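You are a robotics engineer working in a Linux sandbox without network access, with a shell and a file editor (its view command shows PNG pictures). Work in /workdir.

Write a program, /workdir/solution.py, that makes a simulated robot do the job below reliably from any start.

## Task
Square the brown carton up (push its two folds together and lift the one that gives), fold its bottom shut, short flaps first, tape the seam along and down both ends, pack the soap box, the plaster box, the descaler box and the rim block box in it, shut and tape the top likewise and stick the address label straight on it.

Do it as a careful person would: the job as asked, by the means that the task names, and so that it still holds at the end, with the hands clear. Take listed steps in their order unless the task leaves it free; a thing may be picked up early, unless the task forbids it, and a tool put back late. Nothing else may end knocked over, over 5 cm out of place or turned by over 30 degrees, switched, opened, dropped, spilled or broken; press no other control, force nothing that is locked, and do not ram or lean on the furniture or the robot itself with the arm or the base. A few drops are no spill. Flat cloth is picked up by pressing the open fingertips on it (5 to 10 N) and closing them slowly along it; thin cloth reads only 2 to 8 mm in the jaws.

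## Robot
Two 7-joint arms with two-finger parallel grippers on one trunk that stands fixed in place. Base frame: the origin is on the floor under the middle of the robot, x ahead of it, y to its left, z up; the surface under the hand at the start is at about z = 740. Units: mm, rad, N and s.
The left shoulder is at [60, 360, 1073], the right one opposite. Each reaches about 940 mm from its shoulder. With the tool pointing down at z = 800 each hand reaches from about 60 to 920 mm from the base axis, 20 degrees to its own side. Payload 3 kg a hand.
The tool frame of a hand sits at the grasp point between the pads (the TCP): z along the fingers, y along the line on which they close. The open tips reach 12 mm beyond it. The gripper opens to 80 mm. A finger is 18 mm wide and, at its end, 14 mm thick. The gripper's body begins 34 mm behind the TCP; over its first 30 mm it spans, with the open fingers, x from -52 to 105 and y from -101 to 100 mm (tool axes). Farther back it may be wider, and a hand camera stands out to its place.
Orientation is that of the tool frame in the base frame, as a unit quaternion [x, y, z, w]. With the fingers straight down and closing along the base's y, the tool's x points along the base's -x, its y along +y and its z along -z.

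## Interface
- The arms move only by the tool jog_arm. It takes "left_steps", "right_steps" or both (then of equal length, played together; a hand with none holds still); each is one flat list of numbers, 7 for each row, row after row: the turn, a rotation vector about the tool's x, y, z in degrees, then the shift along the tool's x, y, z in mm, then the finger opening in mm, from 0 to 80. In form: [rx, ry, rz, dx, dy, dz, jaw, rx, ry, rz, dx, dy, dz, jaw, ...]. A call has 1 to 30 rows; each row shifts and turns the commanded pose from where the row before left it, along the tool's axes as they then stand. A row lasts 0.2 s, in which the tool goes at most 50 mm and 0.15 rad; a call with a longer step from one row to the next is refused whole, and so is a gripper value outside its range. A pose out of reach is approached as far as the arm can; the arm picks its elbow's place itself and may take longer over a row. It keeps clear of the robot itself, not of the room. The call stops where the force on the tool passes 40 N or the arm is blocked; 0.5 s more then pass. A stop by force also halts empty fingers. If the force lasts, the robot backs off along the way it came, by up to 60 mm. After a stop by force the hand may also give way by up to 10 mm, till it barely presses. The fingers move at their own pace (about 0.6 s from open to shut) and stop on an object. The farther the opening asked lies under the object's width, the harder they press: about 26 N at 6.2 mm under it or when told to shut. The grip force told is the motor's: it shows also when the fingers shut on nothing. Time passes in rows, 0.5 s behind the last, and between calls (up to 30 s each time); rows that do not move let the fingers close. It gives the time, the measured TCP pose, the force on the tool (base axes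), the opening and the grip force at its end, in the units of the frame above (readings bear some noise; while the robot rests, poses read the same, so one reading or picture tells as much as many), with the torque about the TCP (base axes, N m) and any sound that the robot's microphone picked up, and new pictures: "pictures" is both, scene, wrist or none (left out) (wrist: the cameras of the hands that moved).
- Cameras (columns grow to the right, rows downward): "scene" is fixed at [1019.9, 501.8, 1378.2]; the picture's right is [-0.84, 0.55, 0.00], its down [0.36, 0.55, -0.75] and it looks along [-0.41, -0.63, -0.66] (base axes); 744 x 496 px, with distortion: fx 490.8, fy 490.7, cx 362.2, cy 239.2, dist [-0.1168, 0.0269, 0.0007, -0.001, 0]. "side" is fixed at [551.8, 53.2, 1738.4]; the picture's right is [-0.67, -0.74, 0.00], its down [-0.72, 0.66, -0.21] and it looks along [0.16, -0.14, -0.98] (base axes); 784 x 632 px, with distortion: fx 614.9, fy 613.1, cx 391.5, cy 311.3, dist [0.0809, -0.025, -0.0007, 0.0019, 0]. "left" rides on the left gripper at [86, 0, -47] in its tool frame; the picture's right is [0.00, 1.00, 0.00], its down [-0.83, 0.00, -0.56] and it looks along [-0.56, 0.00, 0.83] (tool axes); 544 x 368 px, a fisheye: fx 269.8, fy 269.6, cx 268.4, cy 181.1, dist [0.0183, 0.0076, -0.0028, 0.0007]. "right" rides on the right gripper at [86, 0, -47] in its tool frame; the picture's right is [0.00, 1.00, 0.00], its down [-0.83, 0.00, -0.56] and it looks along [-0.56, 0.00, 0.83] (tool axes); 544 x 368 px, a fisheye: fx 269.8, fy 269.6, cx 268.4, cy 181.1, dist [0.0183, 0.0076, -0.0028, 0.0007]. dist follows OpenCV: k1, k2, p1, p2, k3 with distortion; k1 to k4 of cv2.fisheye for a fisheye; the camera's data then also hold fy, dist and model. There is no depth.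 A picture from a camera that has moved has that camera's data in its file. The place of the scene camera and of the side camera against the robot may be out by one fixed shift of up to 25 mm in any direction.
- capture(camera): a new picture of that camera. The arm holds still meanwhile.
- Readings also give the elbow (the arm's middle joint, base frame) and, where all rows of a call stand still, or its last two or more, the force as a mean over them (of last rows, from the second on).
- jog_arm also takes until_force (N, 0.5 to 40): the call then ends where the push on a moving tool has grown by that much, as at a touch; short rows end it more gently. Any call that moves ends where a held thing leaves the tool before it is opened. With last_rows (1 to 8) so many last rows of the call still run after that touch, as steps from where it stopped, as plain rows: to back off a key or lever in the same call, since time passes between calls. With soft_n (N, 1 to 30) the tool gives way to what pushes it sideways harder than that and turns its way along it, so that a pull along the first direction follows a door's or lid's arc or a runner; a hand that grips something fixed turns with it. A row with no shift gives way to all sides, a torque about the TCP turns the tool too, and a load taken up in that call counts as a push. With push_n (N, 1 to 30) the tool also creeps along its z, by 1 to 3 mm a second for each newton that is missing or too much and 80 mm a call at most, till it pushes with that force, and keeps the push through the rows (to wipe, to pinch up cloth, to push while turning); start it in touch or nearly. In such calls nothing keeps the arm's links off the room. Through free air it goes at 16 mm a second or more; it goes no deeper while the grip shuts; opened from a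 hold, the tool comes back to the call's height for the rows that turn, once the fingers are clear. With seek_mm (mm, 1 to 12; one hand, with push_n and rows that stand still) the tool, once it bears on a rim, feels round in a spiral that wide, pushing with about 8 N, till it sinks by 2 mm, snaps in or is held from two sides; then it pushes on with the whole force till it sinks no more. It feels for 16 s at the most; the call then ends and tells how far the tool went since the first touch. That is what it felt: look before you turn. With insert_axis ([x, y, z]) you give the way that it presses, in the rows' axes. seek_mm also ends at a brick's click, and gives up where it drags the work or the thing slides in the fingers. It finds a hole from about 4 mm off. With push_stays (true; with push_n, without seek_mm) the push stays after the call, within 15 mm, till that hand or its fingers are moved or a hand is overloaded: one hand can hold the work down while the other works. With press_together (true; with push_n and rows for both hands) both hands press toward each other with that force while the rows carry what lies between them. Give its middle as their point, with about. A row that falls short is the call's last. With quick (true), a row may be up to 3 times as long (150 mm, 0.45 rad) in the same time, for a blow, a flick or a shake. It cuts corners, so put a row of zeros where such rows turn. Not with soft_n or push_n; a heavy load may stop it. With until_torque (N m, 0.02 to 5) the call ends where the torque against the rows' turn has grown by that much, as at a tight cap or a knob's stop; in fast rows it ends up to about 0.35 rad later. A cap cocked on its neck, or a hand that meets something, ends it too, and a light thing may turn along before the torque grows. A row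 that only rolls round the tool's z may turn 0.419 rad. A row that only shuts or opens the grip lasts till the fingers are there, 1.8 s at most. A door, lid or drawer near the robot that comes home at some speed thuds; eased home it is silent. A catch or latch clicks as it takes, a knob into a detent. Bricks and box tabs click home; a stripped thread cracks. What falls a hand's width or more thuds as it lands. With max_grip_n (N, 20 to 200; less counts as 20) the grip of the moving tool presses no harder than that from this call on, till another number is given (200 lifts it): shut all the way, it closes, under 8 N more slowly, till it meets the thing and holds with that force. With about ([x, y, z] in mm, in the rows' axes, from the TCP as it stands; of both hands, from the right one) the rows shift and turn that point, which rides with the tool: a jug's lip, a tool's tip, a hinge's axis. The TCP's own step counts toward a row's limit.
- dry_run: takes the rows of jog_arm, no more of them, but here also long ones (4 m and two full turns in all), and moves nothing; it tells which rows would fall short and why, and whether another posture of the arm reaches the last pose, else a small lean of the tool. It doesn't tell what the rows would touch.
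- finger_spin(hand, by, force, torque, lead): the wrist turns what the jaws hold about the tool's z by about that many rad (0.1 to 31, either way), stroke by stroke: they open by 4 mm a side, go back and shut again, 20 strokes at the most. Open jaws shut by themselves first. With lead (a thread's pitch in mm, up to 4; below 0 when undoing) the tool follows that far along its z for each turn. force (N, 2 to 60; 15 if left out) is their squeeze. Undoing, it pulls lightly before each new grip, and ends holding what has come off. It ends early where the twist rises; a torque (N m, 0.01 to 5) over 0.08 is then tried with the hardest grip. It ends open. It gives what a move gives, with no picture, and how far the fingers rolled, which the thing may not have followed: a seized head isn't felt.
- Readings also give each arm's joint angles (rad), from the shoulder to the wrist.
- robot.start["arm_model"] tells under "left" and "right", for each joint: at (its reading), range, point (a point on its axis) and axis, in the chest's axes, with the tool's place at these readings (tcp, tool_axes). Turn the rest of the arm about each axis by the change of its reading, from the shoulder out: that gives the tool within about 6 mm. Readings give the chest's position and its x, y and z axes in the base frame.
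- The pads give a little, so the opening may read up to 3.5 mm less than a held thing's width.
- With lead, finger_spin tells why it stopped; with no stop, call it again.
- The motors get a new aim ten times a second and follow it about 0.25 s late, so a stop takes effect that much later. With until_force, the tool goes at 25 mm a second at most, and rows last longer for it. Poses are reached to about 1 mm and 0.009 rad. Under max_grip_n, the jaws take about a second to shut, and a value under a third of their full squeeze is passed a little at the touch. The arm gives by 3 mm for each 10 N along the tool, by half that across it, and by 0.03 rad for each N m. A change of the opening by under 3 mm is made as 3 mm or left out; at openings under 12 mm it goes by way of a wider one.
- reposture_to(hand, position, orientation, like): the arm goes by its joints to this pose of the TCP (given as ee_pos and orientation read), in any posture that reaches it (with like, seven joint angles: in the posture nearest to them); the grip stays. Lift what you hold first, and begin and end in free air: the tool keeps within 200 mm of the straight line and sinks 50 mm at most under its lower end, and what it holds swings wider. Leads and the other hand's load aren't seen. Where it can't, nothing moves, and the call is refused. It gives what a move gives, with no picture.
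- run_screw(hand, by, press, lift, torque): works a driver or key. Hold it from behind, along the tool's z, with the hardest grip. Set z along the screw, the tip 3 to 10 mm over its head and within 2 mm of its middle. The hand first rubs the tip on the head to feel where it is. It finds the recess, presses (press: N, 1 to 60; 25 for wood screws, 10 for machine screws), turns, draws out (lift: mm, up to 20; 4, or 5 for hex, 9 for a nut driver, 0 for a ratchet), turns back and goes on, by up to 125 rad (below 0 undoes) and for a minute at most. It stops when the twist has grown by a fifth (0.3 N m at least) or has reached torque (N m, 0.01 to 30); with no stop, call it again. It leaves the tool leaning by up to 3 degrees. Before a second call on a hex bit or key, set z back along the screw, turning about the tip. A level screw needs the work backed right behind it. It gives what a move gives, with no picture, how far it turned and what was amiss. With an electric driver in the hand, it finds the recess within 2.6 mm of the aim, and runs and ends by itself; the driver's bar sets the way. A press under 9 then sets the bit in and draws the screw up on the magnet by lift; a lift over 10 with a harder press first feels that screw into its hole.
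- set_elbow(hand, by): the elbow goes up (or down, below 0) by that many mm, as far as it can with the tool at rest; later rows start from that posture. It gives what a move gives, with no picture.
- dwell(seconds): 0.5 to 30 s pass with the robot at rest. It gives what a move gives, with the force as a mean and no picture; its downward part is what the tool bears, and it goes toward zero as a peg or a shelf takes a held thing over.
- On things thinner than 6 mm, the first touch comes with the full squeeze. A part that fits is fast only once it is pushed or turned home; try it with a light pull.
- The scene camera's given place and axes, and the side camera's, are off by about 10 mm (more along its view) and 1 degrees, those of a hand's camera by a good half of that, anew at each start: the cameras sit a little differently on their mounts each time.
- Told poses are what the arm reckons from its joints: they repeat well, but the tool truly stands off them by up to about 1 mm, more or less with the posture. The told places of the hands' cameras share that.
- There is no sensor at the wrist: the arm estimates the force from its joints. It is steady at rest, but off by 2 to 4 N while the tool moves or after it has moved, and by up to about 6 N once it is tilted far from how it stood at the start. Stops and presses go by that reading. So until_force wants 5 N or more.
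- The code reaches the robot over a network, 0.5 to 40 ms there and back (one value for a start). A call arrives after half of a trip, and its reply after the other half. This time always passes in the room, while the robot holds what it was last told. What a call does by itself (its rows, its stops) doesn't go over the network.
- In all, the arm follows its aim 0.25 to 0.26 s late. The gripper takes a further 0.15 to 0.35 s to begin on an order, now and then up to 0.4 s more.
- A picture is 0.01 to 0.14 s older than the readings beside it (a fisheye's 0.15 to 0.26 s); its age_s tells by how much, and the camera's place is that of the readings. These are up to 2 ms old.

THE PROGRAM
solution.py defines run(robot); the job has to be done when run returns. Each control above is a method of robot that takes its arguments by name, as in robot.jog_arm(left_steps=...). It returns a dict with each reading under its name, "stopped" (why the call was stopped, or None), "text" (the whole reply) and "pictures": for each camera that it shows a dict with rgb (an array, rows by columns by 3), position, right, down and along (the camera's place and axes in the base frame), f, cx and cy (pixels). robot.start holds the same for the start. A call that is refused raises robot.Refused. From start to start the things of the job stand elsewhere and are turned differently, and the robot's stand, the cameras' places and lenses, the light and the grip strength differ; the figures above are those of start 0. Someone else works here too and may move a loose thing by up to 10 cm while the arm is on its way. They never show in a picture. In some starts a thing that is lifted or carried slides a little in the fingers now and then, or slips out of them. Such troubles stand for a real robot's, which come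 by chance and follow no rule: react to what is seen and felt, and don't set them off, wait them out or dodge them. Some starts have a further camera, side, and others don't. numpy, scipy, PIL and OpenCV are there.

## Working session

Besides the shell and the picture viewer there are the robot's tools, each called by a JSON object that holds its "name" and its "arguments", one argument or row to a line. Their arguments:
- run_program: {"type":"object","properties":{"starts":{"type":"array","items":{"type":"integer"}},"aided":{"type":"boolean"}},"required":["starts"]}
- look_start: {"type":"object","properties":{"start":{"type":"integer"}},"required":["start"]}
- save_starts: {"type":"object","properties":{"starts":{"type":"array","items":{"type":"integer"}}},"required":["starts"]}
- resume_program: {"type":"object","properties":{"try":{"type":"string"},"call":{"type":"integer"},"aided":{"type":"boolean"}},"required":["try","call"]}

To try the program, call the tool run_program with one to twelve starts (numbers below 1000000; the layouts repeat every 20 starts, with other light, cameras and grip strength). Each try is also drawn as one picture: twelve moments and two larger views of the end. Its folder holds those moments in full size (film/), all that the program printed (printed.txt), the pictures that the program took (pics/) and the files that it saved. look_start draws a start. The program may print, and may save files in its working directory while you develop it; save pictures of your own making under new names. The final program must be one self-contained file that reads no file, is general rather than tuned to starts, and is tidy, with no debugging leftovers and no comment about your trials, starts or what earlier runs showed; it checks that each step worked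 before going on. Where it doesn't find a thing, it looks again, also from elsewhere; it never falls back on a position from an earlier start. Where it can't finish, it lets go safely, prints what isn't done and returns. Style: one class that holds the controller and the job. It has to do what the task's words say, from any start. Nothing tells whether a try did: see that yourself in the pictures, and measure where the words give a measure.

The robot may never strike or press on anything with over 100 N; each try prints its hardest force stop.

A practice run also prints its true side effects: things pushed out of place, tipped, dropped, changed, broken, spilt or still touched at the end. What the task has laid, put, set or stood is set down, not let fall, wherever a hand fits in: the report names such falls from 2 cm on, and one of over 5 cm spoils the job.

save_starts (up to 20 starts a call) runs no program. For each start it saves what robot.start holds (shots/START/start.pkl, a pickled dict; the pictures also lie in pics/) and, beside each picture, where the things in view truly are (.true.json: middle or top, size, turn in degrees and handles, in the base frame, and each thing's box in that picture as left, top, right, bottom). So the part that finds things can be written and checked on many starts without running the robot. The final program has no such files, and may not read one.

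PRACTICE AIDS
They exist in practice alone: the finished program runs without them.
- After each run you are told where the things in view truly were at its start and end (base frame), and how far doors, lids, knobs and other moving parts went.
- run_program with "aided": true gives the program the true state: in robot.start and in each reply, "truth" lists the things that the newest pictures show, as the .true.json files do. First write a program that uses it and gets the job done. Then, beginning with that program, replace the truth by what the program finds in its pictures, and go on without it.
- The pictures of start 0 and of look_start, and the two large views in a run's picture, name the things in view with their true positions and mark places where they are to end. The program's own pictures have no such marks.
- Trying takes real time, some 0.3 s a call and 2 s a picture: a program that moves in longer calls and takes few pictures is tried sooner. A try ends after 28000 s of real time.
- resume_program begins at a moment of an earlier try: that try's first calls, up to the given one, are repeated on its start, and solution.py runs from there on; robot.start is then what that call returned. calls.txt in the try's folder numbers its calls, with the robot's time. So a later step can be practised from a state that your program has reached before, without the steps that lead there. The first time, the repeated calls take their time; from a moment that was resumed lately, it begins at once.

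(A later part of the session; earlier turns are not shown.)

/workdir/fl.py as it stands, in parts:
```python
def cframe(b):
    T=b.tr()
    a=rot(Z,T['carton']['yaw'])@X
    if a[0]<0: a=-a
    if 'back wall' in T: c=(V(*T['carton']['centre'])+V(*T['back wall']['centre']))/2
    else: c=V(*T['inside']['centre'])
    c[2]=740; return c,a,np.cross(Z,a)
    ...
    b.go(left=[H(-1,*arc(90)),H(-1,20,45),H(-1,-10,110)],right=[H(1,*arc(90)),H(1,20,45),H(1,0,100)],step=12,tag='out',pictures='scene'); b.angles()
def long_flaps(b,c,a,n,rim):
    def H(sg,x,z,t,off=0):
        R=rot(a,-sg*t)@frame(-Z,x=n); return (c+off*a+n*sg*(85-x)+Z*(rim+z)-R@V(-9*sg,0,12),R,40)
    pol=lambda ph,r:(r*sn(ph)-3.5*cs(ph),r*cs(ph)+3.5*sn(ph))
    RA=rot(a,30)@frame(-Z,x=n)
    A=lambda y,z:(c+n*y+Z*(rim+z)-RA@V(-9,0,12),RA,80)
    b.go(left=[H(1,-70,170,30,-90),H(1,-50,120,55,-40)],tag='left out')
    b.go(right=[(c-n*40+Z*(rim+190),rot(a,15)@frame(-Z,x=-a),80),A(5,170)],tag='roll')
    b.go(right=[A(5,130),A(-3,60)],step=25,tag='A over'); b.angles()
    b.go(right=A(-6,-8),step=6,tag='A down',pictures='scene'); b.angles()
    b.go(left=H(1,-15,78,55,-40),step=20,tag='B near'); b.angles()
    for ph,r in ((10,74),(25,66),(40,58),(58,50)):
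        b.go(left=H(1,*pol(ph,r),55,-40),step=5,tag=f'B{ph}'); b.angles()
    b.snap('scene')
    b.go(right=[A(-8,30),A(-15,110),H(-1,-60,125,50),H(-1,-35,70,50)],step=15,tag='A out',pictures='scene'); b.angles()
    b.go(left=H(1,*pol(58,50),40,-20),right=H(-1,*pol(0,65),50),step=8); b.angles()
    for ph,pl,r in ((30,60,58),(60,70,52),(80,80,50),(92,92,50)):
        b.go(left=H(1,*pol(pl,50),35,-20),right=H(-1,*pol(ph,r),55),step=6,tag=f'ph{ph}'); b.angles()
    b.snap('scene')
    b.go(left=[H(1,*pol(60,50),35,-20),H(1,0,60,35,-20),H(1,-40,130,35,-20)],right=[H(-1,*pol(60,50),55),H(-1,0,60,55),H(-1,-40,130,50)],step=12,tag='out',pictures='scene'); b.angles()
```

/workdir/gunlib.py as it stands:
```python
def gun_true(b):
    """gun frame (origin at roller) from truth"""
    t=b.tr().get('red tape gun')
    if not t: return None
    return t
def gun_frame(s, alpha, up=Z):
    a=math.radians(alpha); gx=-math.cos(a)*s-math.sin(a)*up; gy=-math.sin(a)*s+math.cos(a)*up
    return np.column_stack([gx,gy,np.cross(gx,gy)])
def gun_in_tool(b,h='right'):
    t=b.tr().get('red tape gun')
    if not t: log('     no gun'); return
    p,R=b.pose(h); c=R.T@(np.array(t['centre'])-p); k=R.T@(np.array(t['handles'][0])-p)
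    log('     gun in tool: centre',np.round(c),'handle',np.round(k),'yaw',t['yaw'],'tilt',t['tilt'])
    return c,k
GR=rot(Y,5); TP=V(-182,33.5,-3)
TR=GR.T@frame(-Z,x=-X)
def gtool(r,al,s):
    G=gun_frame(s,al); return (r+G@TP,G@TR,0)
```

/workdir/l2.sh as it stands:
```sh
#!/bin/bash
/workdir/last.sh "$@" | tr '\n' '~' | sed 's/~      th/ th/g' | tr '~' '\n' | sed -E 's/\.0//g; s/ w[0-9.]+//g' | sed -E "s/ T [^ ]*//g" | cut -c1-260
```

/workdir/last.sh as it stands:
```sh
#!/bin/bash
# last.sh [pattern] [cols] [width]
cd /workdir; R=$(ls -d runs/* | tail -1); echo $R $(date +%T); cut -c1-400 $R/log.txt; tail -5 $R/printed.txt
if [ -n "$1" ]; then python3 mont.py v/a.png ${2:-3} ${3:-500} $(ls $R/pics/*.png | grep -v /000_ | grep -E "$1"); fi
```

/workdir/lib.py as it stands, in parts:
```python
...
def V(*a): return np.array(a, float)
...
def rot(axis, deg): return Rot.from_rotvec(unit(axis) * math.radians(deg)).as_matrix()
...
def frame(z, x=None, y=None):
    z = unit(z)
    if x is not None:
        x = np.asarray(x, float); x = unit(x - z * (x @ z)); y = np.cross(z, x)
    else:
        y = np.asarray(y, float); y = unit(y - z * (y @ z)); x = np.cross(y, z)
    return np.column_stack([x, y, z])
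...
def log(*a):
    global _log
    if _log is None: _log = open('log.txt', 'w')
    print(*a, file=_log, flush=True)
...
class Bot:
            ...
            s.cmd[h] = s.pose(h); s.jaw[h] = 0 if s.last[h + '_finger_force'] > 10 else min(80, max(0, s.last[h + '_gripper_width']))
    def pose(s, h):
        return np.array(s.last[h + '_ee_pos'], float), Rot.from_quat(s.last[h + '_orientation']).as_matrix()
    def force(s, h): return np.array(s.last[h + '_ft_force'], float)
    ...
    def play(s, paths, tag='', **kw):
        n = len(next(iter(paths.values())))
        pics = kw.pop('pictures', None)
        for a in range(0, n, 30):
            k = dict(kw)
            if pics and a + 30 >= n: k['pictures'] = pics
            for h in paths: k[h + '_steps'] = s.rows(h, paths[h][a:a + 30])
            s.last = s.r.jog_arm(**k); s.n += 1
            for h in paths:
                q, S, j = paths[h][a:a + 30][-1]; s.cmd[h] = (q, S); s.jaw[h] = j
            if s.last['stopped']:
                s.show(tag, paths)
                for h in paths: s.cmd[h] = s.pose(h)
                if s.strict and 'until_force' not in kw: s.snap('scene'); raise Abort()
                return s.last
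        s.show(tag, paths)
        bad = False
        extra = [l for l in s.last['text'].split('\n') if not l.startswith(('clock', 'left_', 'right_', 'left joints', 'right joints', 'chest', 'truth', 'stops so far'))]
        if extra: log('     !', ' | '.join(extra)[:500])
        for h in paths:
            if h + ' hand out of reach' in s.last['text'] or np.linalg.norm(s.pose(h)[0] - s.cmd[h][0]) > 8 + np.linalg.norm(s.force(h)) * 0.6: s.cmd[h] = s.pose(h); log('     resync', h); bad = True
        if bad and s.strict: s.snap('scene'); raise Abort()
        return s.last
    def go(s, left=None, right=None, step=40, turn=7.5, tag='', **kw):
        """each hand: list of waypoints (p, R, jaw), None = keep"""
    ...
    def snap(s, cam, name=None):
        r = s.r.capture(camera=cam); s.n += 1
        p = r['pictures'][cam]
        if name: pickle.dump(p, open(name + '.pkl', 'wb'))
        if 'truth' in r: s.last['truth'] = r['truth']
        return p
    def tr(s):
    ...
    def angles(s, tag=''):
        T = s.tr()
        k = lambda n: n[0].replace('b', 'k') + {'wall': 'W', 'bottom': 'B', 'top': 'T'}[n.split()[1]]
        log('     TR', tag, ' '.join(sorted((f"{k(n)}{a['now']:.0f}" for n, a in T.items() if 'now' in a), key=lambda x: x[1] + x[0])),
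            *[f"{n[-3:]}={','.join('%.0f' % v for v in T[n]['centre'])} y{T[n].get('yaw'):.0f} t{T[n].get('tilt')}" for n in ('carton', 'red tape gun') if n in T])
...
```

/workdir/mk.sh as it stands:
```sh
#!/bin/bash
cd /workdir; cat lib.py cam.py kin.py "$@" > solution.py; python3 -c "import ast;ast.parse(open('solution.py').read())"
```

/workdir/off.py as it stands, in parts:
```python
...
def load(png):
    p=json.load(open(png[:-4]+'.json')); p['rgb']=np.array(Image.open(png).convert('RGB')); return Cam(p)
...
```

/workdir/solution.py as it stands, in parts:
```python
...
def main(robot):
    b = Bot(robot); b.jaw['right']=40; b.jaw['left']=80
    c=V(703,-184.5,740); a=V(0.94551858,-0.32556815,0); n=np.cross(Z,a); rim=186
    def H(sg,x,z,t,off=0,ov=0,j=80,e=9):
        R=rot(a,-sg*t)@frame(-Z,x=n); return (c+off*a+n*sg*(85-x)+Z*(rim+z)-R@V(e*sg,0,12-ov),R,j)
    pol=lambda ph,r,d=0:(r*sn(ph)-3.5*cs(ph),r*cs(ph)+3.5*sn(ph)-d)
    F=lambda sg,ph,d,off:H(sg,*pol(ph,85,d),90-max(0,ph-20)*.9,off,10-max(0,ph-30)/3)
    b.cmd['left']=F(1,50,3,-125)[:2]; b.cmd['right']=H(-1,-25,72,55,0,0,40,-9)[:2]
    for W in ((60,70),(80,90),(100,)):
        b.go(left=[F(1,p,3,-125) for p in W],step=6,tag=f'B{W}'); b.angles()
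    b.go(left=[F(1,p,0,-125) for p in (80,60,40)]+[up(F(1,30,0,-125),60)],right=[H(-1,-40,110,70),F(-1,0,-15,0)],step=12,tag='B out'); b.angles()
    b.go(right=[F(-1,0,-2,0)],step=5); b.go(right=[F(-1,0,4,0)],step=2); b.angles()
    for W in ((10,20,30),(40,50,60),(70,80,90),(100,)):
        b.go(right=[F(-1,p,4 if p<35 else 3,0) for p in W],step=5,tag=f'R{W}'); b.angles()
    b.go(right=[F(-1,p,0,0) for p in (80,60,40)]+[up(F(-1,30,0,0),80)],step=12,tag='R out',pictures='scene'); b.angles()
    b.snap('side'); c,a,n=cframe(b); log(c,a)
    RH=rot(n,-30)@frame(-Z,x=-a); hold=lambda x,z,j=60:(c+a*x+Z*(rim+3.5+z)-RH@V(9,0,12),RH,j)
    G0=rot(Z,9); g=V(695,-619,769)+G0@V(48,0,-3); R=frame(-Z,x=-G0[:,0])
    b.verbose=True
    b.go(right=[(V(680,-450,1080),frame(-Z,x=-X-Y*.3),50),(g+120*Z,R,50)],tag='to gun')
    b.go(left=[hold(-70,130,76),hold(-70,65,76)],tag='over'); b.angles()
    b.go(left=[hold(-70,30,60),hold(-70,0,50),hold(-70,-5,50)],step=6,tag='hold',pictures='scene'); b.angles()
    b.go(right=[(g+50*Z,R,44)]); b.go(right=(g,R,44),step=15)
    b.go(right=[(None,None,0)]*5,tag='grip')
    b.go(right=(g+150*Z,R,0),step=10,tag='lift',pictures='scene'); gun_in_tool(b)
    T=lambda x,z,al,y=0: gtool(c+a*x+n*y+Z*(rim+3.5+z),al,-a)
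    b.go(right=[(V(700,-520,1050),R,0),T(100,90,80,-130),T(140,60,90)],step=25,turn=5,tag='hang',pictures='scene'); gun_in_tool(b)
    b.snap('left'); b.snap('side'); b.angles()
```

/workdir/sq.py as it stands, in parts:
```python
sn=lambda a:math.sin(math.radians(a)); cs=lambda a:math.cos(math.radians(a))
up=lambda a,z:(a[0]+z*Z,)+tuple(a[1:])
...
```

View /workdir/v/a.png

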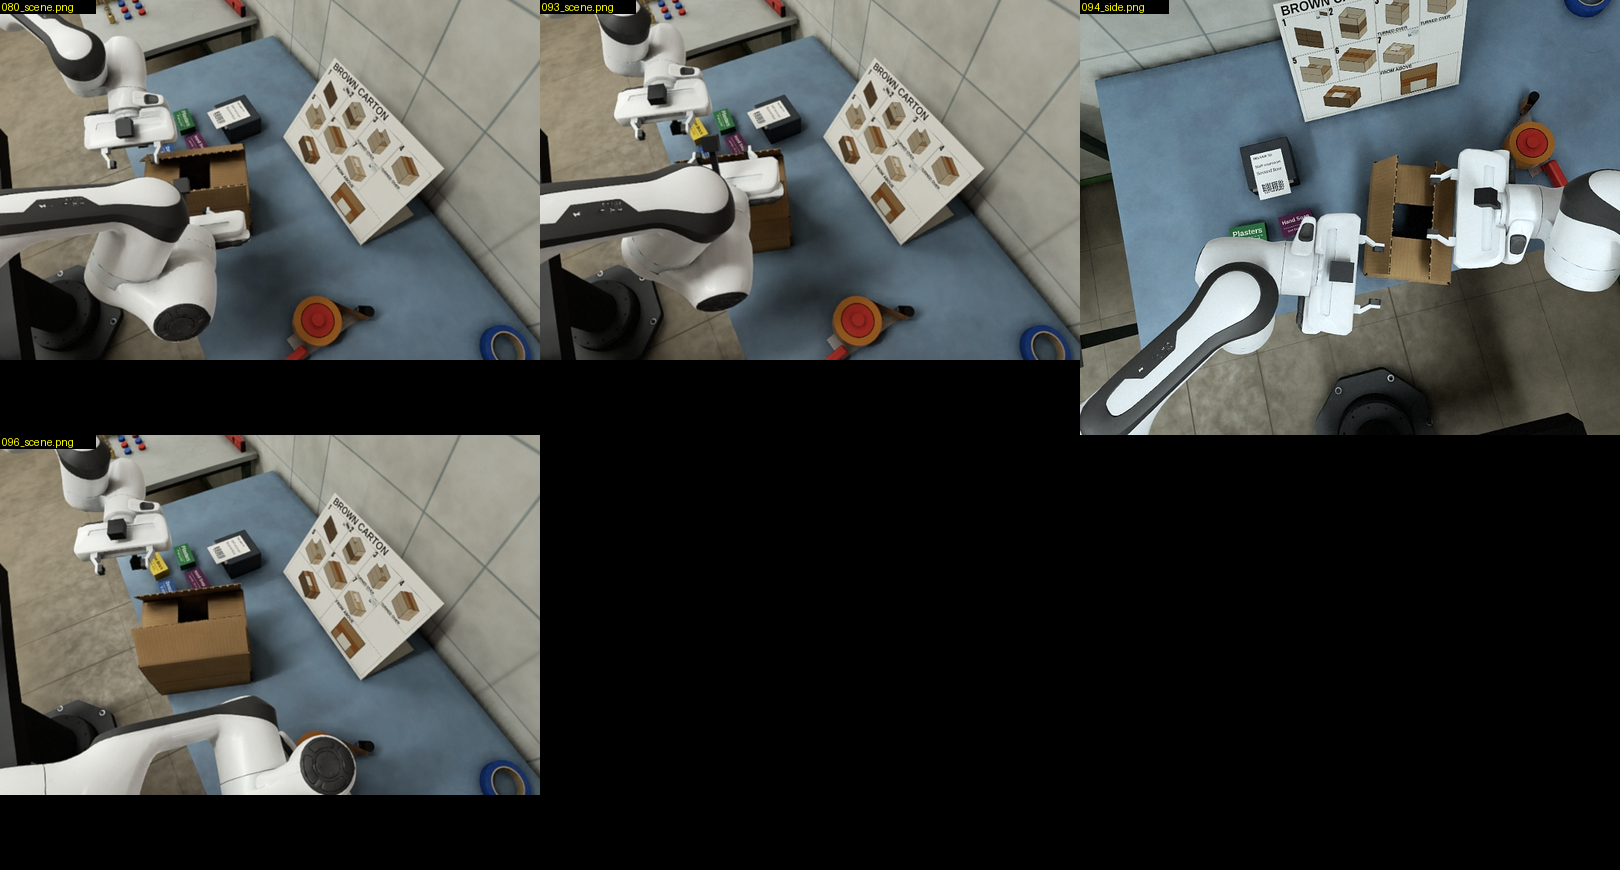

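```bash
cd /workdir; python3 - <<'EOF'
s=open('lib.py').read()
s=s.replace("""    def pose(s, h):
""","""        s.mem = {}; s.base = 0
        if s.last['clock'] > 0:
            import glob
            for f in sorted(glob.glob('/workdir/runs/*/cmds.pkl'))[::-1]:
                D = pickle.load(open(f, 'rb'))
                if s.key() in D: s.cmd, s.jaw, s.mem, s.base = D[s.key()]; log('resumed from', f); break
        s.hist = {}; s.n = s.base
    def key(s): return (round(s.last['clock'], 1),) + tuple(np.round(np.r_[s.last['left_ee_pos'], s.last['right_ee_pos']]))
    def keep(s):
        s.hist[s.key()] = (dict(s.cmd), dict(s.jaw), dict(s.mem), s.n); pickle.dump(s.hist, open('cmds.pkl', 'wb'))
    def pose(s, h):
""",1)
s=s.replace("""        if bad and s.strict: s.snap""","""        s.keep()
        if bad and s.strict: s.snap""")
s=s.replace("""                if s.strict and 'until_force'""","""                s.keep()
                if s.strict and 'until_force'""")
s=s.replace("""        if 'truth' in r: s.last['truth'] = r['truth']
""","""        s.last = r; s.keep()
""")
s+="        s.keep()\n"
open('lib.py','w').write(s)
f=open('fl.py').read()
f=f[:f.index('def long_flaps')]+'''def long_flaps(b,c,a,n,rim):
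    def H(sg,x,z,t,off=0,ov=0,j=80,e=9):
        R=rot(a,-sg*t)@frame(-Z,x=n); return (c+off*a+n*sg*(85-x)+Z*(rim+z)-R@V(e*sg,0,12-ov),R,j)
    pol=lambda ph,r,d=0:(r*sn(ph)-3.5*cs(ph),r*cs(ph)+3.5*sn(ph)-d)
    def F(sg,ph,d,off):
        t=np.interp(ph,(20,60,100),(90,54,32)); ov=np.interp(ph,(30,45,55),(10,6,0)); r=np.interp(ph,(45,70),(85,72))
        return H(sg,*pol(ph,r,d),t,off,ov)
    RA=rot(a,30)@frame(-Z,x=n)
    A=lambda y,z:(c+n*y+Z*(rim+z)-RA@V(-9,0,12),RA,80)
    b.go(left=[H(1,-70,170,30,-125),H(1,-60,125,80,-125)],tag='left out')
    b.go(right=[(c-n*40+Z*(rim+190),rot(a,15)@frame(-Z,x=-a),80),A(5,170)],tag='roll')
    b.go(right=[A(5,130),A(-3,60)],step=25,tag='A over'); b.angles()
    b.go(right=A(-6,-8),step=6,tag='A down',pictures='scene'); b.angles()
    b.snap('side'); c,a,n=cframe(b)
    b.go(left=[F(1,0,-15,-125)],step=20); b.go(left=[F(1,0,-2,-125)],step=5); b.go(left=F(1,0,4,-125),step=2,tag='B on')
    b.go(left=[F(1,p,4,-125) for p in (10,20,30,40,50)],step=4,tag='B50'); b.angles()
    p=b.cmd['right'][0]; zz=rot(a,30)@Z
    b.go(right=[(p+zz*30,RA,80),(p+zz*120,RA,80),H(-1,-30,130,70,20),F(-1,0,-15,20)],step=15,tag='A out'); b.angles()
    b.go(right=[F(-1,0,-2,20)],step=5); b.go(right=F(-1,0,4,20),step=2,tag='R on')
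    b.go(right=[F(-1,p,4,20) for p in (10,20,30,40,50)],step=4,tag='R50'); b.angles()
    for W in ((60,70),(80,90),(100,)):
        b.go(left=[F(1,p,4,-125) for p in W],right=[F(-1,p,4,20) for p in W],step=6,tag=f'both{W}'); b.angles()
    b.snap('scene')
    b.go(left=[F(1,p,0,-125) for p in (80,60,45)]+[up(F(1,35,0,-125),60)],right=[F(-1,p,0,20) for p in (80,60,45)]+[up(F(-1,35,0,20),60)],step=12,tag='out',pictures='scene'); b.angles()
'''
open('fl.py','w').write(f)
EOF
cat > e14.py <<'EOF'
def main(robot):
    b = Bot(robot); b.n=42; b.snap('side'); rim=186
    b.jaw={'left':80,'right':66}
    c,a,n=cframe(b); log(c,a); b.angles()
    long_flaps(b,c,a,n,rim)
    b.snap('side'); c,a,n=cframe(b); log(c,a); b.mem.update(c=c,a=a)
    RH=rot(n,-30)@frame(-Z,x=-a); hold=lambda x,z,j=60:(c+a*x+Z*(rim+3.5+z)-RH@V(9,0,12),RH,j)
    G0=rot(Z,9); g=V(695,-619,769)+G0@V(48,0,-3); R=frame(-Z,x=-G0[:,0])
    b.verbose=True
    b.go(right=[(V(680,-450,1080),frame(-Z,x=-X-Y*.3),50),(g+120*Z,R,50)],tag='to gun')
    b.go(left=[hold(-70,130,76),hold(-70,65,76)],tag='over'); b.angles()
    b.go(left=[hold(-70,30,60),hold(-70,0,50),hold(-70,-5,50)],step=6,tag='hold',pictures='scene'); b.angles()
    b.go(right=[(g+50*Z,R,44)]); b.go(right=(g,R,44),step=15)
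    b.go(right=[(None,None,0)]*5,tag='grip')
    b.go(right=(g+150*Z,R,0),step=10,tag='lift',pictures='scene'); gun_in_tool(b)
    T=lambda x,z,al,y=0: gtool(c+a*x+n*y+Z*(rim+3.5+z),al,-a)
    b.go(right=[(V(700,-520,1050),R,0),T(100,90,80,-130),T(140,60,90)],step=25,turn=5,tag='hang',pictures='scene'); gun_in_tool(b)
    b.snap('left'); b.snap('side'); b.angles()
EOF
./mk.sh sq.py fl.py gunlib.py e14.py
```

```text
(no output)
```

{"name": "resume_program", "arguments": {
  "try": "030_start8",
  "call": 42,
  "aided": true
}}

```text
start 8: the program crashed; ended at 77 s after 1 calls; force stops 0; side effects: none; picture: runs/034_start8/film.png
truly, at the start (base frame, mm): brown carton middle [760.0, -165.0, 742.0], turned -90.0 degrees; soap box middle [770.0, 40.0, 755.0], turned -87.0 degrees; brown carton inside top [715.0, -165.0, 828.0], turned -90.0 degrees; plaster box middle [770.0, 165.0, 753.0], turned -94.0 degrees; descaler box middle [675.0, 40.0, 757.0], turned -92.0 degrees; rim block box middle [675.0, 165.0, 756.0], turned -85.0 degrees; address label middle [895.0, 70.0, 815.0], turned -90.0 degrees; brown carton back bottom flap middle [666.0, -335.0, 752.0], turned to 0.0 degrees (shut 90.0, open 0.0); brown carton right bottom flap middle [670.0, -370.0, 745.0], turned to -0.0 degrees (shut 90.0, open 0.0); brown carton back wall middle [760.0, -335.0, 752.0], turned to 178.0 degrees (shut 90.0, open 0.0); brown carton front bottom flap middle [666.0, -165.0, 742.0], turned to 0.0 degrees (shut 90.0, open 0.0); brown carton right wall middle [760.0, -370.0, 745.0], turned to 2.0 degrees (shut 90.0, open 0.0); brown carton left bottom flap middle [670.0, -130.0, 749.0], turned to 0.0 degrees (shut 90.0, open 0.0); brown carton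 left wall middle [760.0, -130.0, 749.0], turned to 2.0 degrees (shut 90.0, open 0.0); label feeder middle [921.0, 70.0, 777.0], turned -90.0 degrees; brown carton back top flap middle [854.0, -335.0, 752.0], turned to 0.0 degrees (shut 90.0, open 0.0)
truly, at the end (base frame, mm): brown carton middle [723.0, -97.0, 876.0], turned 161.0 degrees; soap box middle [770.0, 40.0, 755.0], turned -87.0 degrees; brown carton inside top [695.0, -179.0, 921.0], turned 161.0 degrees; plaster box middle [770.0, 165.0, 753.0], turned -94.0 degrees; descaler box middle [675.0, 40.0, 757.0], turned -92.0 degrees; rim block box middle [675.0, 165.0, 756.0], turned -85.0 degrees; address label middle [895.0, 70.0, 815.0], turned -90.0 degrees; brown carton left bottom flap middle [772.0, -204.0, 945.0], turned to 59.5 degrees (shut 90.0, open 0.0); brown carton right bottom flap middle [614.0, -153.0, 939.0], turned to 68.0 degrees (shut 90.0, open 0.0); brown carton right wall middle [577.0, -138.0, 876.0], turned to 87.6 degrees (shut 90.0, open 0.0); brown carton left wall middle [807.0, -218.0, 876.0], turned to 87.6 degrees (shut 90.0, open 0.0); brown carton front bottom flap middle [723.0, -97.0, 970.0], turned to 0.1 degrees (shut 90.0, open 0.0); brown carton back bottom flap middle [660.0, -259.0, 970.0], turned to 0.0 degrees (shut 90.0, open 0.0); brown carton back wall middle [660.0, -259.0, 876.0], turned to 92.4 degrees (shut 90.0, open 0.0); brown carton right top flap middle [578.0, -138.0, 787.0], turned to 1.3 degrees (shut 90.0, open 0.0); brown carton left top flap middle [807.0, -218.0, 787.0], turned to 0.0 degrees (shut 90.0, open 0.0)
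truly, parts that move: brown carton back bottom flap turns from 90 (shut) to 0 (open) degrees: 0 at the start, 0 to 0 on the way, 0 at the end; brown carton right bottom flap turns from 90 (shut) to 0 (open) degrees: -0 at the start, -0 to 129.9 on the way, 68 at the end; brown carton back wall turns from 90 (shut) to 0 (open) degrees: 178 at the start, 90.9 to 178 on the way, 92.4 at the end; brown carton front bottom flap turns from 90 (shut) to 0 (open) degrees: 0 at the start, 0 to 0.1 on the way, 0.1 at the end; brown carton right wall turns from 90 (shut) to 0 (open) degrees: 2 at the start, 2 to 89.1 on the way, 87.6 at the end; brown carton left bottom flap turns from 90 (shut) to 0 (open) degrees: 0 at the start, 0 to 116.1 on the way, 59.5 at the end; brown carton left wall turns from 90 (shut) to 0 (open) degrees: 2 at the start, 2 to 89.1 on the way, 87.6 at the end; brown carton back top flap turns from 90 (shut) to 0 (open) degrees: 0 at the start, -0.7 to 0 on the way, -0.7 at the end
Traceback (most recent call last):
  File "solution.py", line 35, in run
    try: main(robot)
         ~~~~^^^^^^^
  File "solution.py", line 317, in main
    b = Bot(robot); b.n=42; b.snap('side'); rim=186
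                            ~~~~~~^^^^^^^^
  File "solution.py", line 119, in snap
    s.last = r; s.keep()
                ~~~~~~^^
  File "solution.py", line 51, in keep
    s.hist[s.key()] = (dict(s.cmd), dict(s.jaw), dict(s.mem), s.n); pickle.dump(s.hist, open('cmds.pkl', 'wb'))
           ~~~~~^^
  File "solution.py", line 49, in key
    def key(s): return (round(s.last['clock'], 1),) + tuple(np.round(np.r_[s.last['left_ee_pos'], s.last['right_ee_pos']]))
                              ~~~~~~^^^^^^^^^
KeyError: 'clock'
```

```bash
cd /workdir; ./l2.sh 'scene|left' 3 540
```

```text
runs/034_start8 23:48:33
           




^^
  File "solution.py", line 49, in key
    def key(s): return (round(s.last['clock'], 1),) + tuple(np.round(np.r_[s.last['left_ee_pos'], s.last['right_ee_pos']]))
                              





^^^^^^^^^
KeyError: 'clock'cut: runs/034_start8/log.txt: No such file or directory
Traceback (most recent call last):
  File "/workdir/mont.py", line 17, in <module>
    mont(sys.argv[4:],sys.argv[1],int(sys.argv[2]),int(sys.argv[3]) or None)
    ~~~~^^^^^^^^^^^^^^^^^^^^^^^^^^^^^^^^^^^^^^^^^^^^^^^^^^^^^^^^^^^^^^^^^^^^
  File "/workdir/mont.py", line 6, in mont
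    W=max(i.width for i in ims);H=max(i.height for i in ims)
ValueError: max() iterable argument is empty
```

View /workdir/v/a.png

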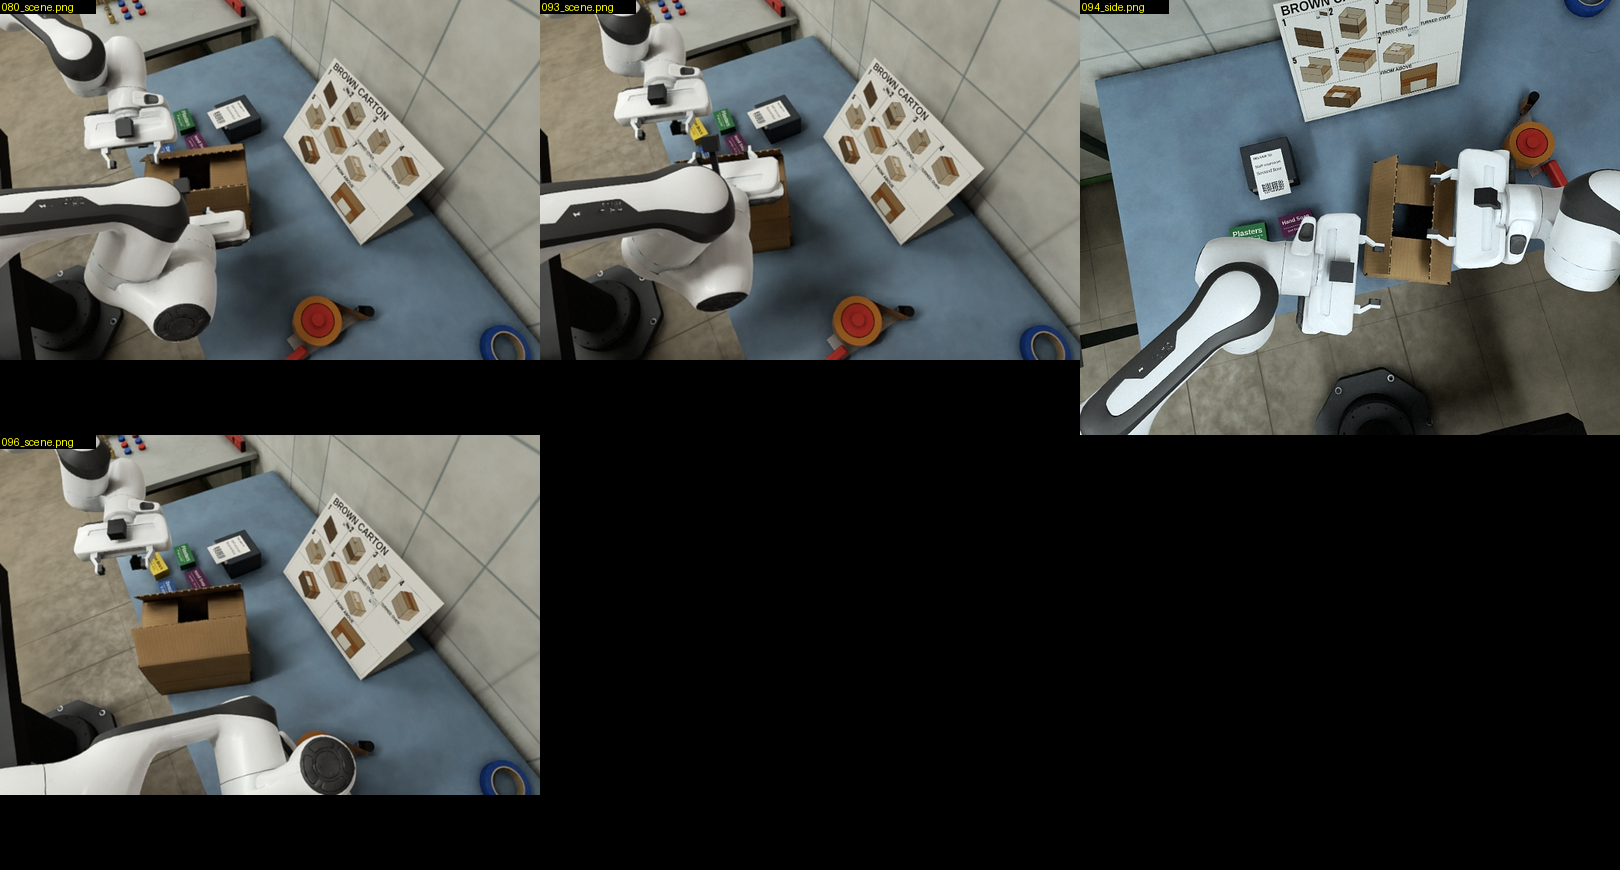

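```bash
cd /workdir; python3 - <<'EOF'
s=open('lib.py').read()
s=s.replace("        s.last = r; s.keep()\n","        if 'truth' in r: s.last['truth'] = r['truth']\n        s.keep()\n")
open('lib.py','w').write(s)
EOF
./mk.sh sq.py fl.py gunlib.py e14.py
```

```text
(no output)
```

{"name": "resume_program", "arguments": {
  "try": "030_start8",
  "call": 42,
  "aided": true
}}

```text
start 8: the program ran to its end; ended at 114 s after 17 calls; force stops 1, the hardest at 42 N; side effects: supplies back bottom is still touched; supplies front bottom is still touched; picture: runs/035_start8/film.png
truly, at the start (base frame, mm): brown carton middle [760.0, -165.0, 742.0], turned -90.0 degrees; soap box middle [770.0, 40.0, 755.0], turned -87.0 degrees; brown carton inside top [715.0, -165.0, 828.0], turned -90.0 degrees; plaster box middle [770.0, 165.0, 753.0], turned -94.0 degrees; descaler box middle [675.0, 40.0, 757.0], turned -92.0 degrees; rim block box middle [675.0, 165.0, 756.0], turned -85.0 degrees; address label middle [895.0, 70.0, 815.0], turned -90.0 degrees; brown carton back bottom flap middle [666.0, -335.0, 752.0], turned to 0.0 degrees (shut 90.0, open 0.0); brown carton right bottom flap middle [670.0, -370.0, 745.0], turned to -0.0 degrees (shut 90.0, open 0.0); brown carton back wall middle [760.0, -335.0, 752.0], turned to 178.0 degrees (shut 90.0, open 0.0); brown carton front bottom flap middle [666.0, -165.0, 742.0], turned to 0.0 degrees (shut 90.0, open 0.0); brown carton right wall middle [760.0, -370.0, 745.0], turned to 2.0 degrees (shut 90.0, open 0.0); brown carton left bottom flap middle [670.0, -130.0, 749.0], turned to 0.0 degrees (shut 90.0, open 0.0); brown carton left wall middle [760.0, -130.0, 749.0], turned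 to 2.0 degrees (shut 90.0, open 0.0); label feeder middle [921.0, 70.0, 777.0], turned -90.0 degrees; brown carton back top flap middle [854.0, -335.0, 752.0], turned to 0.0 degrees (shut 90.0, open 0.0)
truly, at the end (base frame, mm): brown carton middle [740.0, -107.0, 876.0], turned 156.0 degrees; soap box middle [770.0, 40.0, 755.0], turned -87.0 degrees; brown carton inside top [704.0, -186.0, 921.0], turned 156.0 degrees; plaster box middle [770.0, 165.0, 753.0], turned -94.0 degrees; descaler box middle [675.0, 40.0, 757.0], turned -92.0 degrees; rim block box middle [675.0, 165.0, 756.0], turned -85.0 degrees; address label middle [895.0, 70.0, 815.0], turned -90.0 degrees; brown carton back bottom flap middle [684.0, -227.0, 939.0], turned to 73.3 degrees (shut 90.0, open 0.0); brown carton front bottom flap middle [723.0, -144.0, 942.0], turned to 69.2 degrees (shut 90.0, open 0.0); brown carton right bottom flap middle [631.0, -154.0, 924.0], turned to 88.9 degrees (shut 90.0, open 0.0); brown carton left bottom flap middle [775.0, -218.0, 924.0], turned to 88.7 degrees (shut 90.0, open 0.0); brown carton right wall middle [592.0, -136.0, 876.0], turned to 89.4 degrees (shut 90.0, open 0.0); brown carton back wall middle [667.0, -265.0, 876.0], turned to 90.6 degrees (shut 90.0, open 0.0); brown carton left wall middle [814.0, -237.0, 876.0], turned to 89.4 degrees (shut 90.0, open 0.0); brown carton right top flap middle [593.0, -136.0, 787.0], turned to 1.3 degrees (shut 90.0, open 0.0); brown carton back top flap middle [667.0, -265.0, 783.0], turned to 0.2 degrees (shut 90.0, open 0.0)
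truly, parts that move: brown carton back bottom flap turns from 90 (shut) to 0 (open) degrees: 0 at the start, -1.6 to 73.4 on the way, 73.3 at the end; brown carton right bottom flap turns from 90 (shut) to 0 (open) degrees: -0 at the start, -0 to 91.9 on the way, 88.9 at the end; brown carton back wall turns from 90 (shut) to 0 (open) degrees: 178 at the start, 90.5 to 178 on the way, 90.6 at the end; brown carton front bottom flap turns from 90 (shut) to 0 (open) degrees: 0 at the start, -0.7 to 69.2 on the way, 69.2 at the end; brown carton right wall turns from 90 (shut) to 0 (open) degrees: 2 at the start, 2 to 89.5 on the way, 89.4 at the end; brown carton left bottom flap turns from 90 (shut) to 0 (open) degrees: 0 at the start, 0 to 91.2 on the way, 88.7 at the end; brown carton left wall turns from 90 (shut) to 0 (open) degrees: 2 at the start, 2 to 89.5 on the way, 89.4 at the end; brown carton back top flap turns from 90 (shut) to 0 (open) degrees: 0 at the start, -0.3 to 2.1 on the way, 0.2 at the end
```

```bash
cd /workdir; ./l2.sh 'scene|left' 3 540
```

```text
runs/035_start8 23:50:04
[ 691.5 -178.   740. ] [ 0.94551858 -0.32556815 -0.        ]
     TR  fB0 kB0 lB60 rB68 lT0 rT1 kW92 lW88 rW88 ton=723,-97,876 y161 t90
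[44] 80s left out | l 624,9,1062 F 2.1,4.3,-2.5
[45] 86s roll | r 694,-171,1112 F -0.1,-0.6,0.6
[46] 88s A over | r 691,-178,1002 F -1,1,1.8
     TR  fB0 kB0 lB60 rB68 fT0 kT0 kW92 lW88 rW88 ton=723,-97,876 y161 t90
[47] 91s A down | r 692,-181,938 err 2,1,5/0 F 1,1.1,9.9
     TR  fB-1 kB-1 lB91 rB91 fT0 kT1 kW92 lW88 rW88 ton=735,-104,876 y161 t90
[49] 92s  | l 614,-60,1035 F 2.1,3.6,-5.3
[50] 93s  | l 615,-59,1023 F 1.2,1.5,-2
[51] 94s B on | l 614,-60,1022 err -0,-1,6/1 F 0.6,2.6,9.8
[52] 99s B50 | l 593,-120,995 err -2,-3,5/1 F -0.2,0.4,7.7
     TR  fB47 kB-2 lB91 rB92 fT2 kT-0 kW92 lW88 rW88 ton=736,-102,876 y160 t90
[53] 103s A out | r 694,-276,1036 F 0.8,0.4,0.7
     TR  fB49 kB1 lB89 rB86 fT5 rT1 kW92 lW88 rW88 ton=738,-98,876 y160 t90
[54] 104s  | r 694,-275,1023 err 1,2,1/0 F 0.5,-0.5,0.4
[55] 105s R on | r 693,-275,1021 err 0,2,5/0 F -0.5,-0.8,11.7
[56] 110s R50 | r 716,-215,996 err 3,3,6/1 F 5.9,2.5,11.6
     TR  fB48 kB49 lB88 rB88 kT2 rT1 kW91 lW89 rW89 ton=736,-102,876 y159 t90
[57] 112s both(60, 70) | l 584,-134,971 err -8,-10,6/2 F -8.6,-10,11.2 | r 717,-202,971 err 2,10,7/2 F 8.2,15,12.3
     TR  fB65 kB69 lB88 rB89 kT2 rT1 kW90 lW90 rW90 ton=735,-109,876 y155 t90
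[58] 114s both(80, 90) STOP:stopped in row 6 (right hand): the force on the tool passed  | l 587,-137,962 err -2,-5,22/4 F -2.8,5.2,3.8 | r 723,-198,966 err 5,5,25/6 F -1,1.6,7.3
ABORT
```

```bash
cd /workdir; python3 - <<'EOF'
f=open('fl.py').read()
i=f.index("    b.go(right=[F(-1,0,-2,20)],step=5)")
f=f[:i]+'''    long2(b,F)
def long2(b,F):
    for W in ((60,70),(80,90),(100,)):
        b.go(left=[F(1,p,4,-125) for p in W],step=6,tag=f'B{W}'); b.angles()
    b.go(left=[F(1,p,0,-125) for p in (80,60,45)]+[up(F(1,35,0,-125),60)],step=12,tag='out'); b.angles()
    b.go(right=[F(-1,0,-2,20)],step=5); b.go(right=F(-1,0,4,20),step=2,tag='R on')
    b.go(right=[F(-1,p,4,20) for p in (10,20,30,40,50)],step=4,tag='R50'); b.angles()
    for W in ((60,70),(80,90),(100,)):
        b.go(right=[F(-1,p,4,20) for p in W],step=6,tag=f'R{W}'); b.angles()
    b.go(right=[F(-1,p,0,20) for p in (80,60,45)]+[up(F(-1,35,0,20),60)],step=12,tag='out',pictures='scene'); b.angles()
'''
f=f.replace("    RA=rot(a,30)","    if second: return long2(b,F)\n    RA=rot(a,30)").replace("def long_flaps(b,c,a,n,rim):","def long_flaps(b,c,a,n,rim,second=False):")
open('fl.py','w').write(f)
f=open('e14.py').read()
f=f.replace("b.n=42; b.snap('side'); rim=186\n    b.jaw={'left':80,'right':66}\n    c,a,n=cframe(b); log(c,a); b.angles()\n    long_flaps(b,c,a,n,rim)","rim=186\n    c=V(703,-184.5,740); a=V(0.94551858,-0.32556815,0); n=np.cross(Z,a)\n    long_flaps(b,c,a,n,rim,True)")
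open('e14.py','w').write(f)
EOF
./mk.sh sq.py fl.py gunlib.py e14.py; sed -n 50,55p runs/035*/calls.txt
```

```text
50 93.2 s jog_arm
51 94.3 s jog_arm
52 98.9 s jog_arm
53 103.0 s jog_arm
54 104.2 s jog_arm
55 105.3 s jog_arm
```

{"name": "resume_program", "arguments": {
  "try": "035_start8",
  "call": 53,
  "aided": true
}}

```text
start 8: the program ran to its end; ended at 156 s after 23 calls; force stops 0; side effects: supplies front bottom is still touched; supplies gun is still touched; supplies back bottom is still touched; picture: runs/036_start8/film.png
truly, at the start (base frame, mm): brown carton middle [760.0, -165.0, 742.0], turned -90.0 degrees; soap box middle [770.0, 40.0, 755.0], turned -87.0 degrees; brown carton inside top [715.0, -165.0, 828.0], turned -90.0 degrees; plaster box middle [770.0, 165.0, 753.0], turned -94.0 degrees; descaler box middle [675.0, 40.0, 757.0], turned -92.0 degrees; rim block box middle [675.0, 165.0, 756.0], turned -85.0 degrees; address label middle [895.0, 70.0, 815.0], turned -90.0 degrees; brown carton back bottom flap middle [666.0, -335.0, 752.0], turned to 0.0 degrees (shut 90.0, open 0.0); brown carton right bottom flap middle [670.0, -370.0, 745.0], turned to -0.0 degrees (shut 90.0, open 0.0); brown carton back wall middle [760.0, -335.0, 752.0], turned to 178.0 degrees (shut 90.0, open 0.0); brown carton front bottom flap middle [666.0, -165.0, 742.0], turned to 0.0 degrees (shut 90.0, open 0.0); brown carton right wall middle [760.0, -370.0, 745.0], turned to 2.0 degrees (shut 90.0, open 0.0); brown carton left bottom flap middle [670.0, -130.0, 749.0], turned to 0.0 degrees (shut 90.0, open 0.0); brown carton left wall middle [760.0, -130.0, 749.0], turned to 2.0 degrees (shut 90.0, open 0.0);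 label feeder middle [921.0, 70.0, 777.0], turned -90.0 degrees; brown carton back top flap middle [854.0, -335.0, 752.0], turned to 0.0 degrees (shut 90.0, open 0.0)
truly, at the end (base frame, mm): brown carton middle [751.0, -13.0, 876.0], turned 171.0 degrees; soap box middle [770.0, 40.0, 755.0], turned -87.0 degrees; brown carton inside top [737.0, -99.0, 921.0], turned 171.0 degrees; plaster box middle [770.0, 165.0, 753.0], turned -94.0 degrees; descaler box middle [677.0, 51.0, 757.0], turned -99.0 degrees; rim block box middle [675.0, 165.0, 756.0], turned -85.0 degrees; address label middle [895.0, 70.0, 815.0], turned -90.0 degrees; brown carton right bottom flap middle [656.0, -88.0, 923.0], turned to 90.0 degrees (shut 90.0, open 0.0); red tape gun middle [913.0, -152.0, 1128.0], turned -103.0 degrees; brown carton front bottom flap middle [744.0, -56.0, 927.0], turned to 90.3 degrees (shut 90.0, open 0.0); brown carton right wall middle [614.0, -79.0, 876.0], turned to 87.7 degrees (shut 90.0, open 0.0); brown carton back bottom flap middle [717.0, -187.0, 970.0], turned to -4.3 degrees (shut 90.0, open 0.0); brown carton back wall middle [717.0, -184.0, 876.0], turned to 92.3 degrees (shut 90.0, open 0.0); brown carton left bottom flap middle [812.0, -109.0, 923.0], turned to 90.0 degrees (shut 90.0, open 0.0); brown carton right top flap middle [615.0, -79.0, 787.0], turned to 1.3 degrees (shut 90.0, open 0.0); brown carton front top flap middle [751.0, -13.0, 783.0], turned to -0.7 degrees (shut 90.0, open 0.0)
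truly, parts that move: brown carton back bottom flap turns from 90 (shut) to 0 (open) degrees: 0 at the start, -5.6 to 1.6 on the way, -4.3 at the end; brown carton right bottom flap turns from 90 (shut) to 0 (open) degrees: -0 at the start, -0 to 104.3 on the way, 90 at the end; brown carton back wall turns from 90 (shut) to 0 (open) degrees: 178 at the start, 92.1 to 178 on the way, 92.3 at the end; brown carton front bottom flap turns from 90 (shut) to 0 (open) degrees: 0 at the start, -0.7 to 90.3 on the way, 90.3 at the end; brown carton right wall turns from 90 (shut) to 0 (open) degrees: 2 at the start, 2 to 87.9 on the way, 87.7 at the end; brown carton left bottom flap turns from 90 (shut) to 0 (open) degrees: 0 at the start, 0 to 91.2 on the way, 90 at the end; brown carton left wall turns from 90 (shut) to 0 (open) degrees: 2 at the start, 2 to 87.9 on the way, 87.8 at the end; brown carton back top flap turns from 90 (shut) to 0 (open) degrees: 0 at the start, -1 to 2.4 on the way, 2.3 at the end
```

```bash
cd /workdir; ./l2.sh 'scene|left' 3 540
```

```text
runs/036_start8 23:53:22
[1] 105s B(60, 70) | l 592,-124,964 F 1.4,3.2,3.7
     TR  fB71 kB0 lB89 rB88 kT-0 rT1 kW92 lW88 rW88 ton=742,-87,875 y160 t89
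[2] 106s B(80, 90) | l 590,-131,941 F -1.4,2.9,5.2
     TR  fB86 kB0 lB90 rB90 kT1 rT1 kW92 lW88 rW88 ton=743,-87,876 y160 t90
[3] 108s B(100,) | l 590,-134,931 err 1,-1,3/0 F -2.6,2.6,8.3
     TR  fB90 kB0 lB90 rB104 fT5 kT0 rT1 kW92 rW88 ton=743,-87,876 y160 t90
[4] 111s out | l 599,-106,1064 err 1,0,-3/1 F 2,1.7,-4.8
     TR  fB45 kB0 lB89 rB85 kT0 rT1 kW92 lW88 rW88 ton=741,-85,876 y160 t90
[5] 112s  | r 692,-276,1021 F -0.1,-0.4,1.4
[6] 113s R on | r 692,-276,1015 F 0.9,0.1,1.4
[7] 118s R50 | r 712,-216,989 F -0.4,-0.1,1.6
     TR  fB45 kB2 lB89 rB85 kT0 lT0 kW92 lW88 rW88 ton=757,-34,876 y161 t89
[8] 120s R(60, 70) | r 714,-211,964 F -0.8,0.3,1.4
     TR  fB45 kB2 lB89 rB85 kT0 lT0 kW92 lW88 rW88 ton=757,-24,876 y163 t90
[9] 121s R(80, 90) | r 717,-203,940 F 0.3,-0.2,1.7
     TR  fB48 kB1 lB89 rB85 kT-1 lT0 kW92 lW88 rW88 ton=755,-12,876 y166 t90
[10] 123s R(100,) | r 718,-201,927 F -0.8,-0.9,0.3
     TR  fB48 kB1 lB89 rB85 kT-1 lT0 kW92 lW88 rW88 ton=755,-10,876 y167 t90
[11] 126s out | r 708,-228,1066 F 0.7,1.1,-1.1
     TR  fB47 kB1 lB89 rB85 kT-0 rT1 kW92 lW88 rW88 ton=755,-11,876 y167 t90
[732.5 -94.5 740. ] [ 0.97437006 -0.22495105 -0.        ]
[13] 132s to gun | r 742,-611,883 err -1,1,-3/1 F 0.9,-0.7,0.4 q -0.5,0.8,0.2,1.4,-0.2,1,-0.4
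[14] 136s over | l 667,-79,1007 err 1,0,-3/0 F -2.3,1.9,0.2 q 0.9,0.5,-0.3,1.7,-0.1,0.5,0.6
     TR  fB46 kB1 lB89 rB85 rT1 kW92 lW88 rW88 ton=754,-11,876 y168 t90 gun=784,-586,769 y10 t0
[15] 138s hold | l 667,-80,944 err 1,-0,5/1 F -3.5,3.2,13.5 q 0.9,0.6,-0.3,1.8,-0.1,0.3,0.6
     TR  fB90 kB-5 lB90 rB90 fT0 kT2 rT1 kW92 rW88 ton=752,-18,876 y168 t90 gun=784,-586,769 y10 t0
[16] 140s  | r 742,-609,814 err -0,2,-2/0 F -0.6,-1,0.9 q -0.5,0.9,0.2,1.4,-0.2,0.9,-0.4
[17] 141s  | r 742,-609,764 err -0,2,-2/0 F 1.1,0.8,0.4 q -0.5,1,0.2,1.4,-0.2,0.8,-0.4
[18] 143s grip | r 742,-609,764 err 0,2,-2/0 F -1.5,-0.4,2.8 q -0.5,1,0.2,1.4,-0.2,0.8,-0.4
[19] 146s lift | r 741,-610,914 err -1,1,-2/0 F -0.1,-0.7,-4.1 q -0.5,0.7,0.2,1.4,-0.2,1,-0.4
     gun in tool: centre [-46.  17.  -5.] handle [48. -0. -6.] yaw 9 tilt 0
[21] 156s hang | r 902,-130,1171 F 0.8,0,-4.3 q -0.1,1.2,0.5,0.5,1,1.2,1.6
     gun in tool: centre [-44.  17. -17.] handle [46. -0.  8.] yaw -103 tilt 70
     TR  fB90 kB-4 lB90 rB90 fT-1 rT1 kW92 rW88 ton=751,-13,876 y171 t90 gun=913,-152,1128 y-103 t70
```

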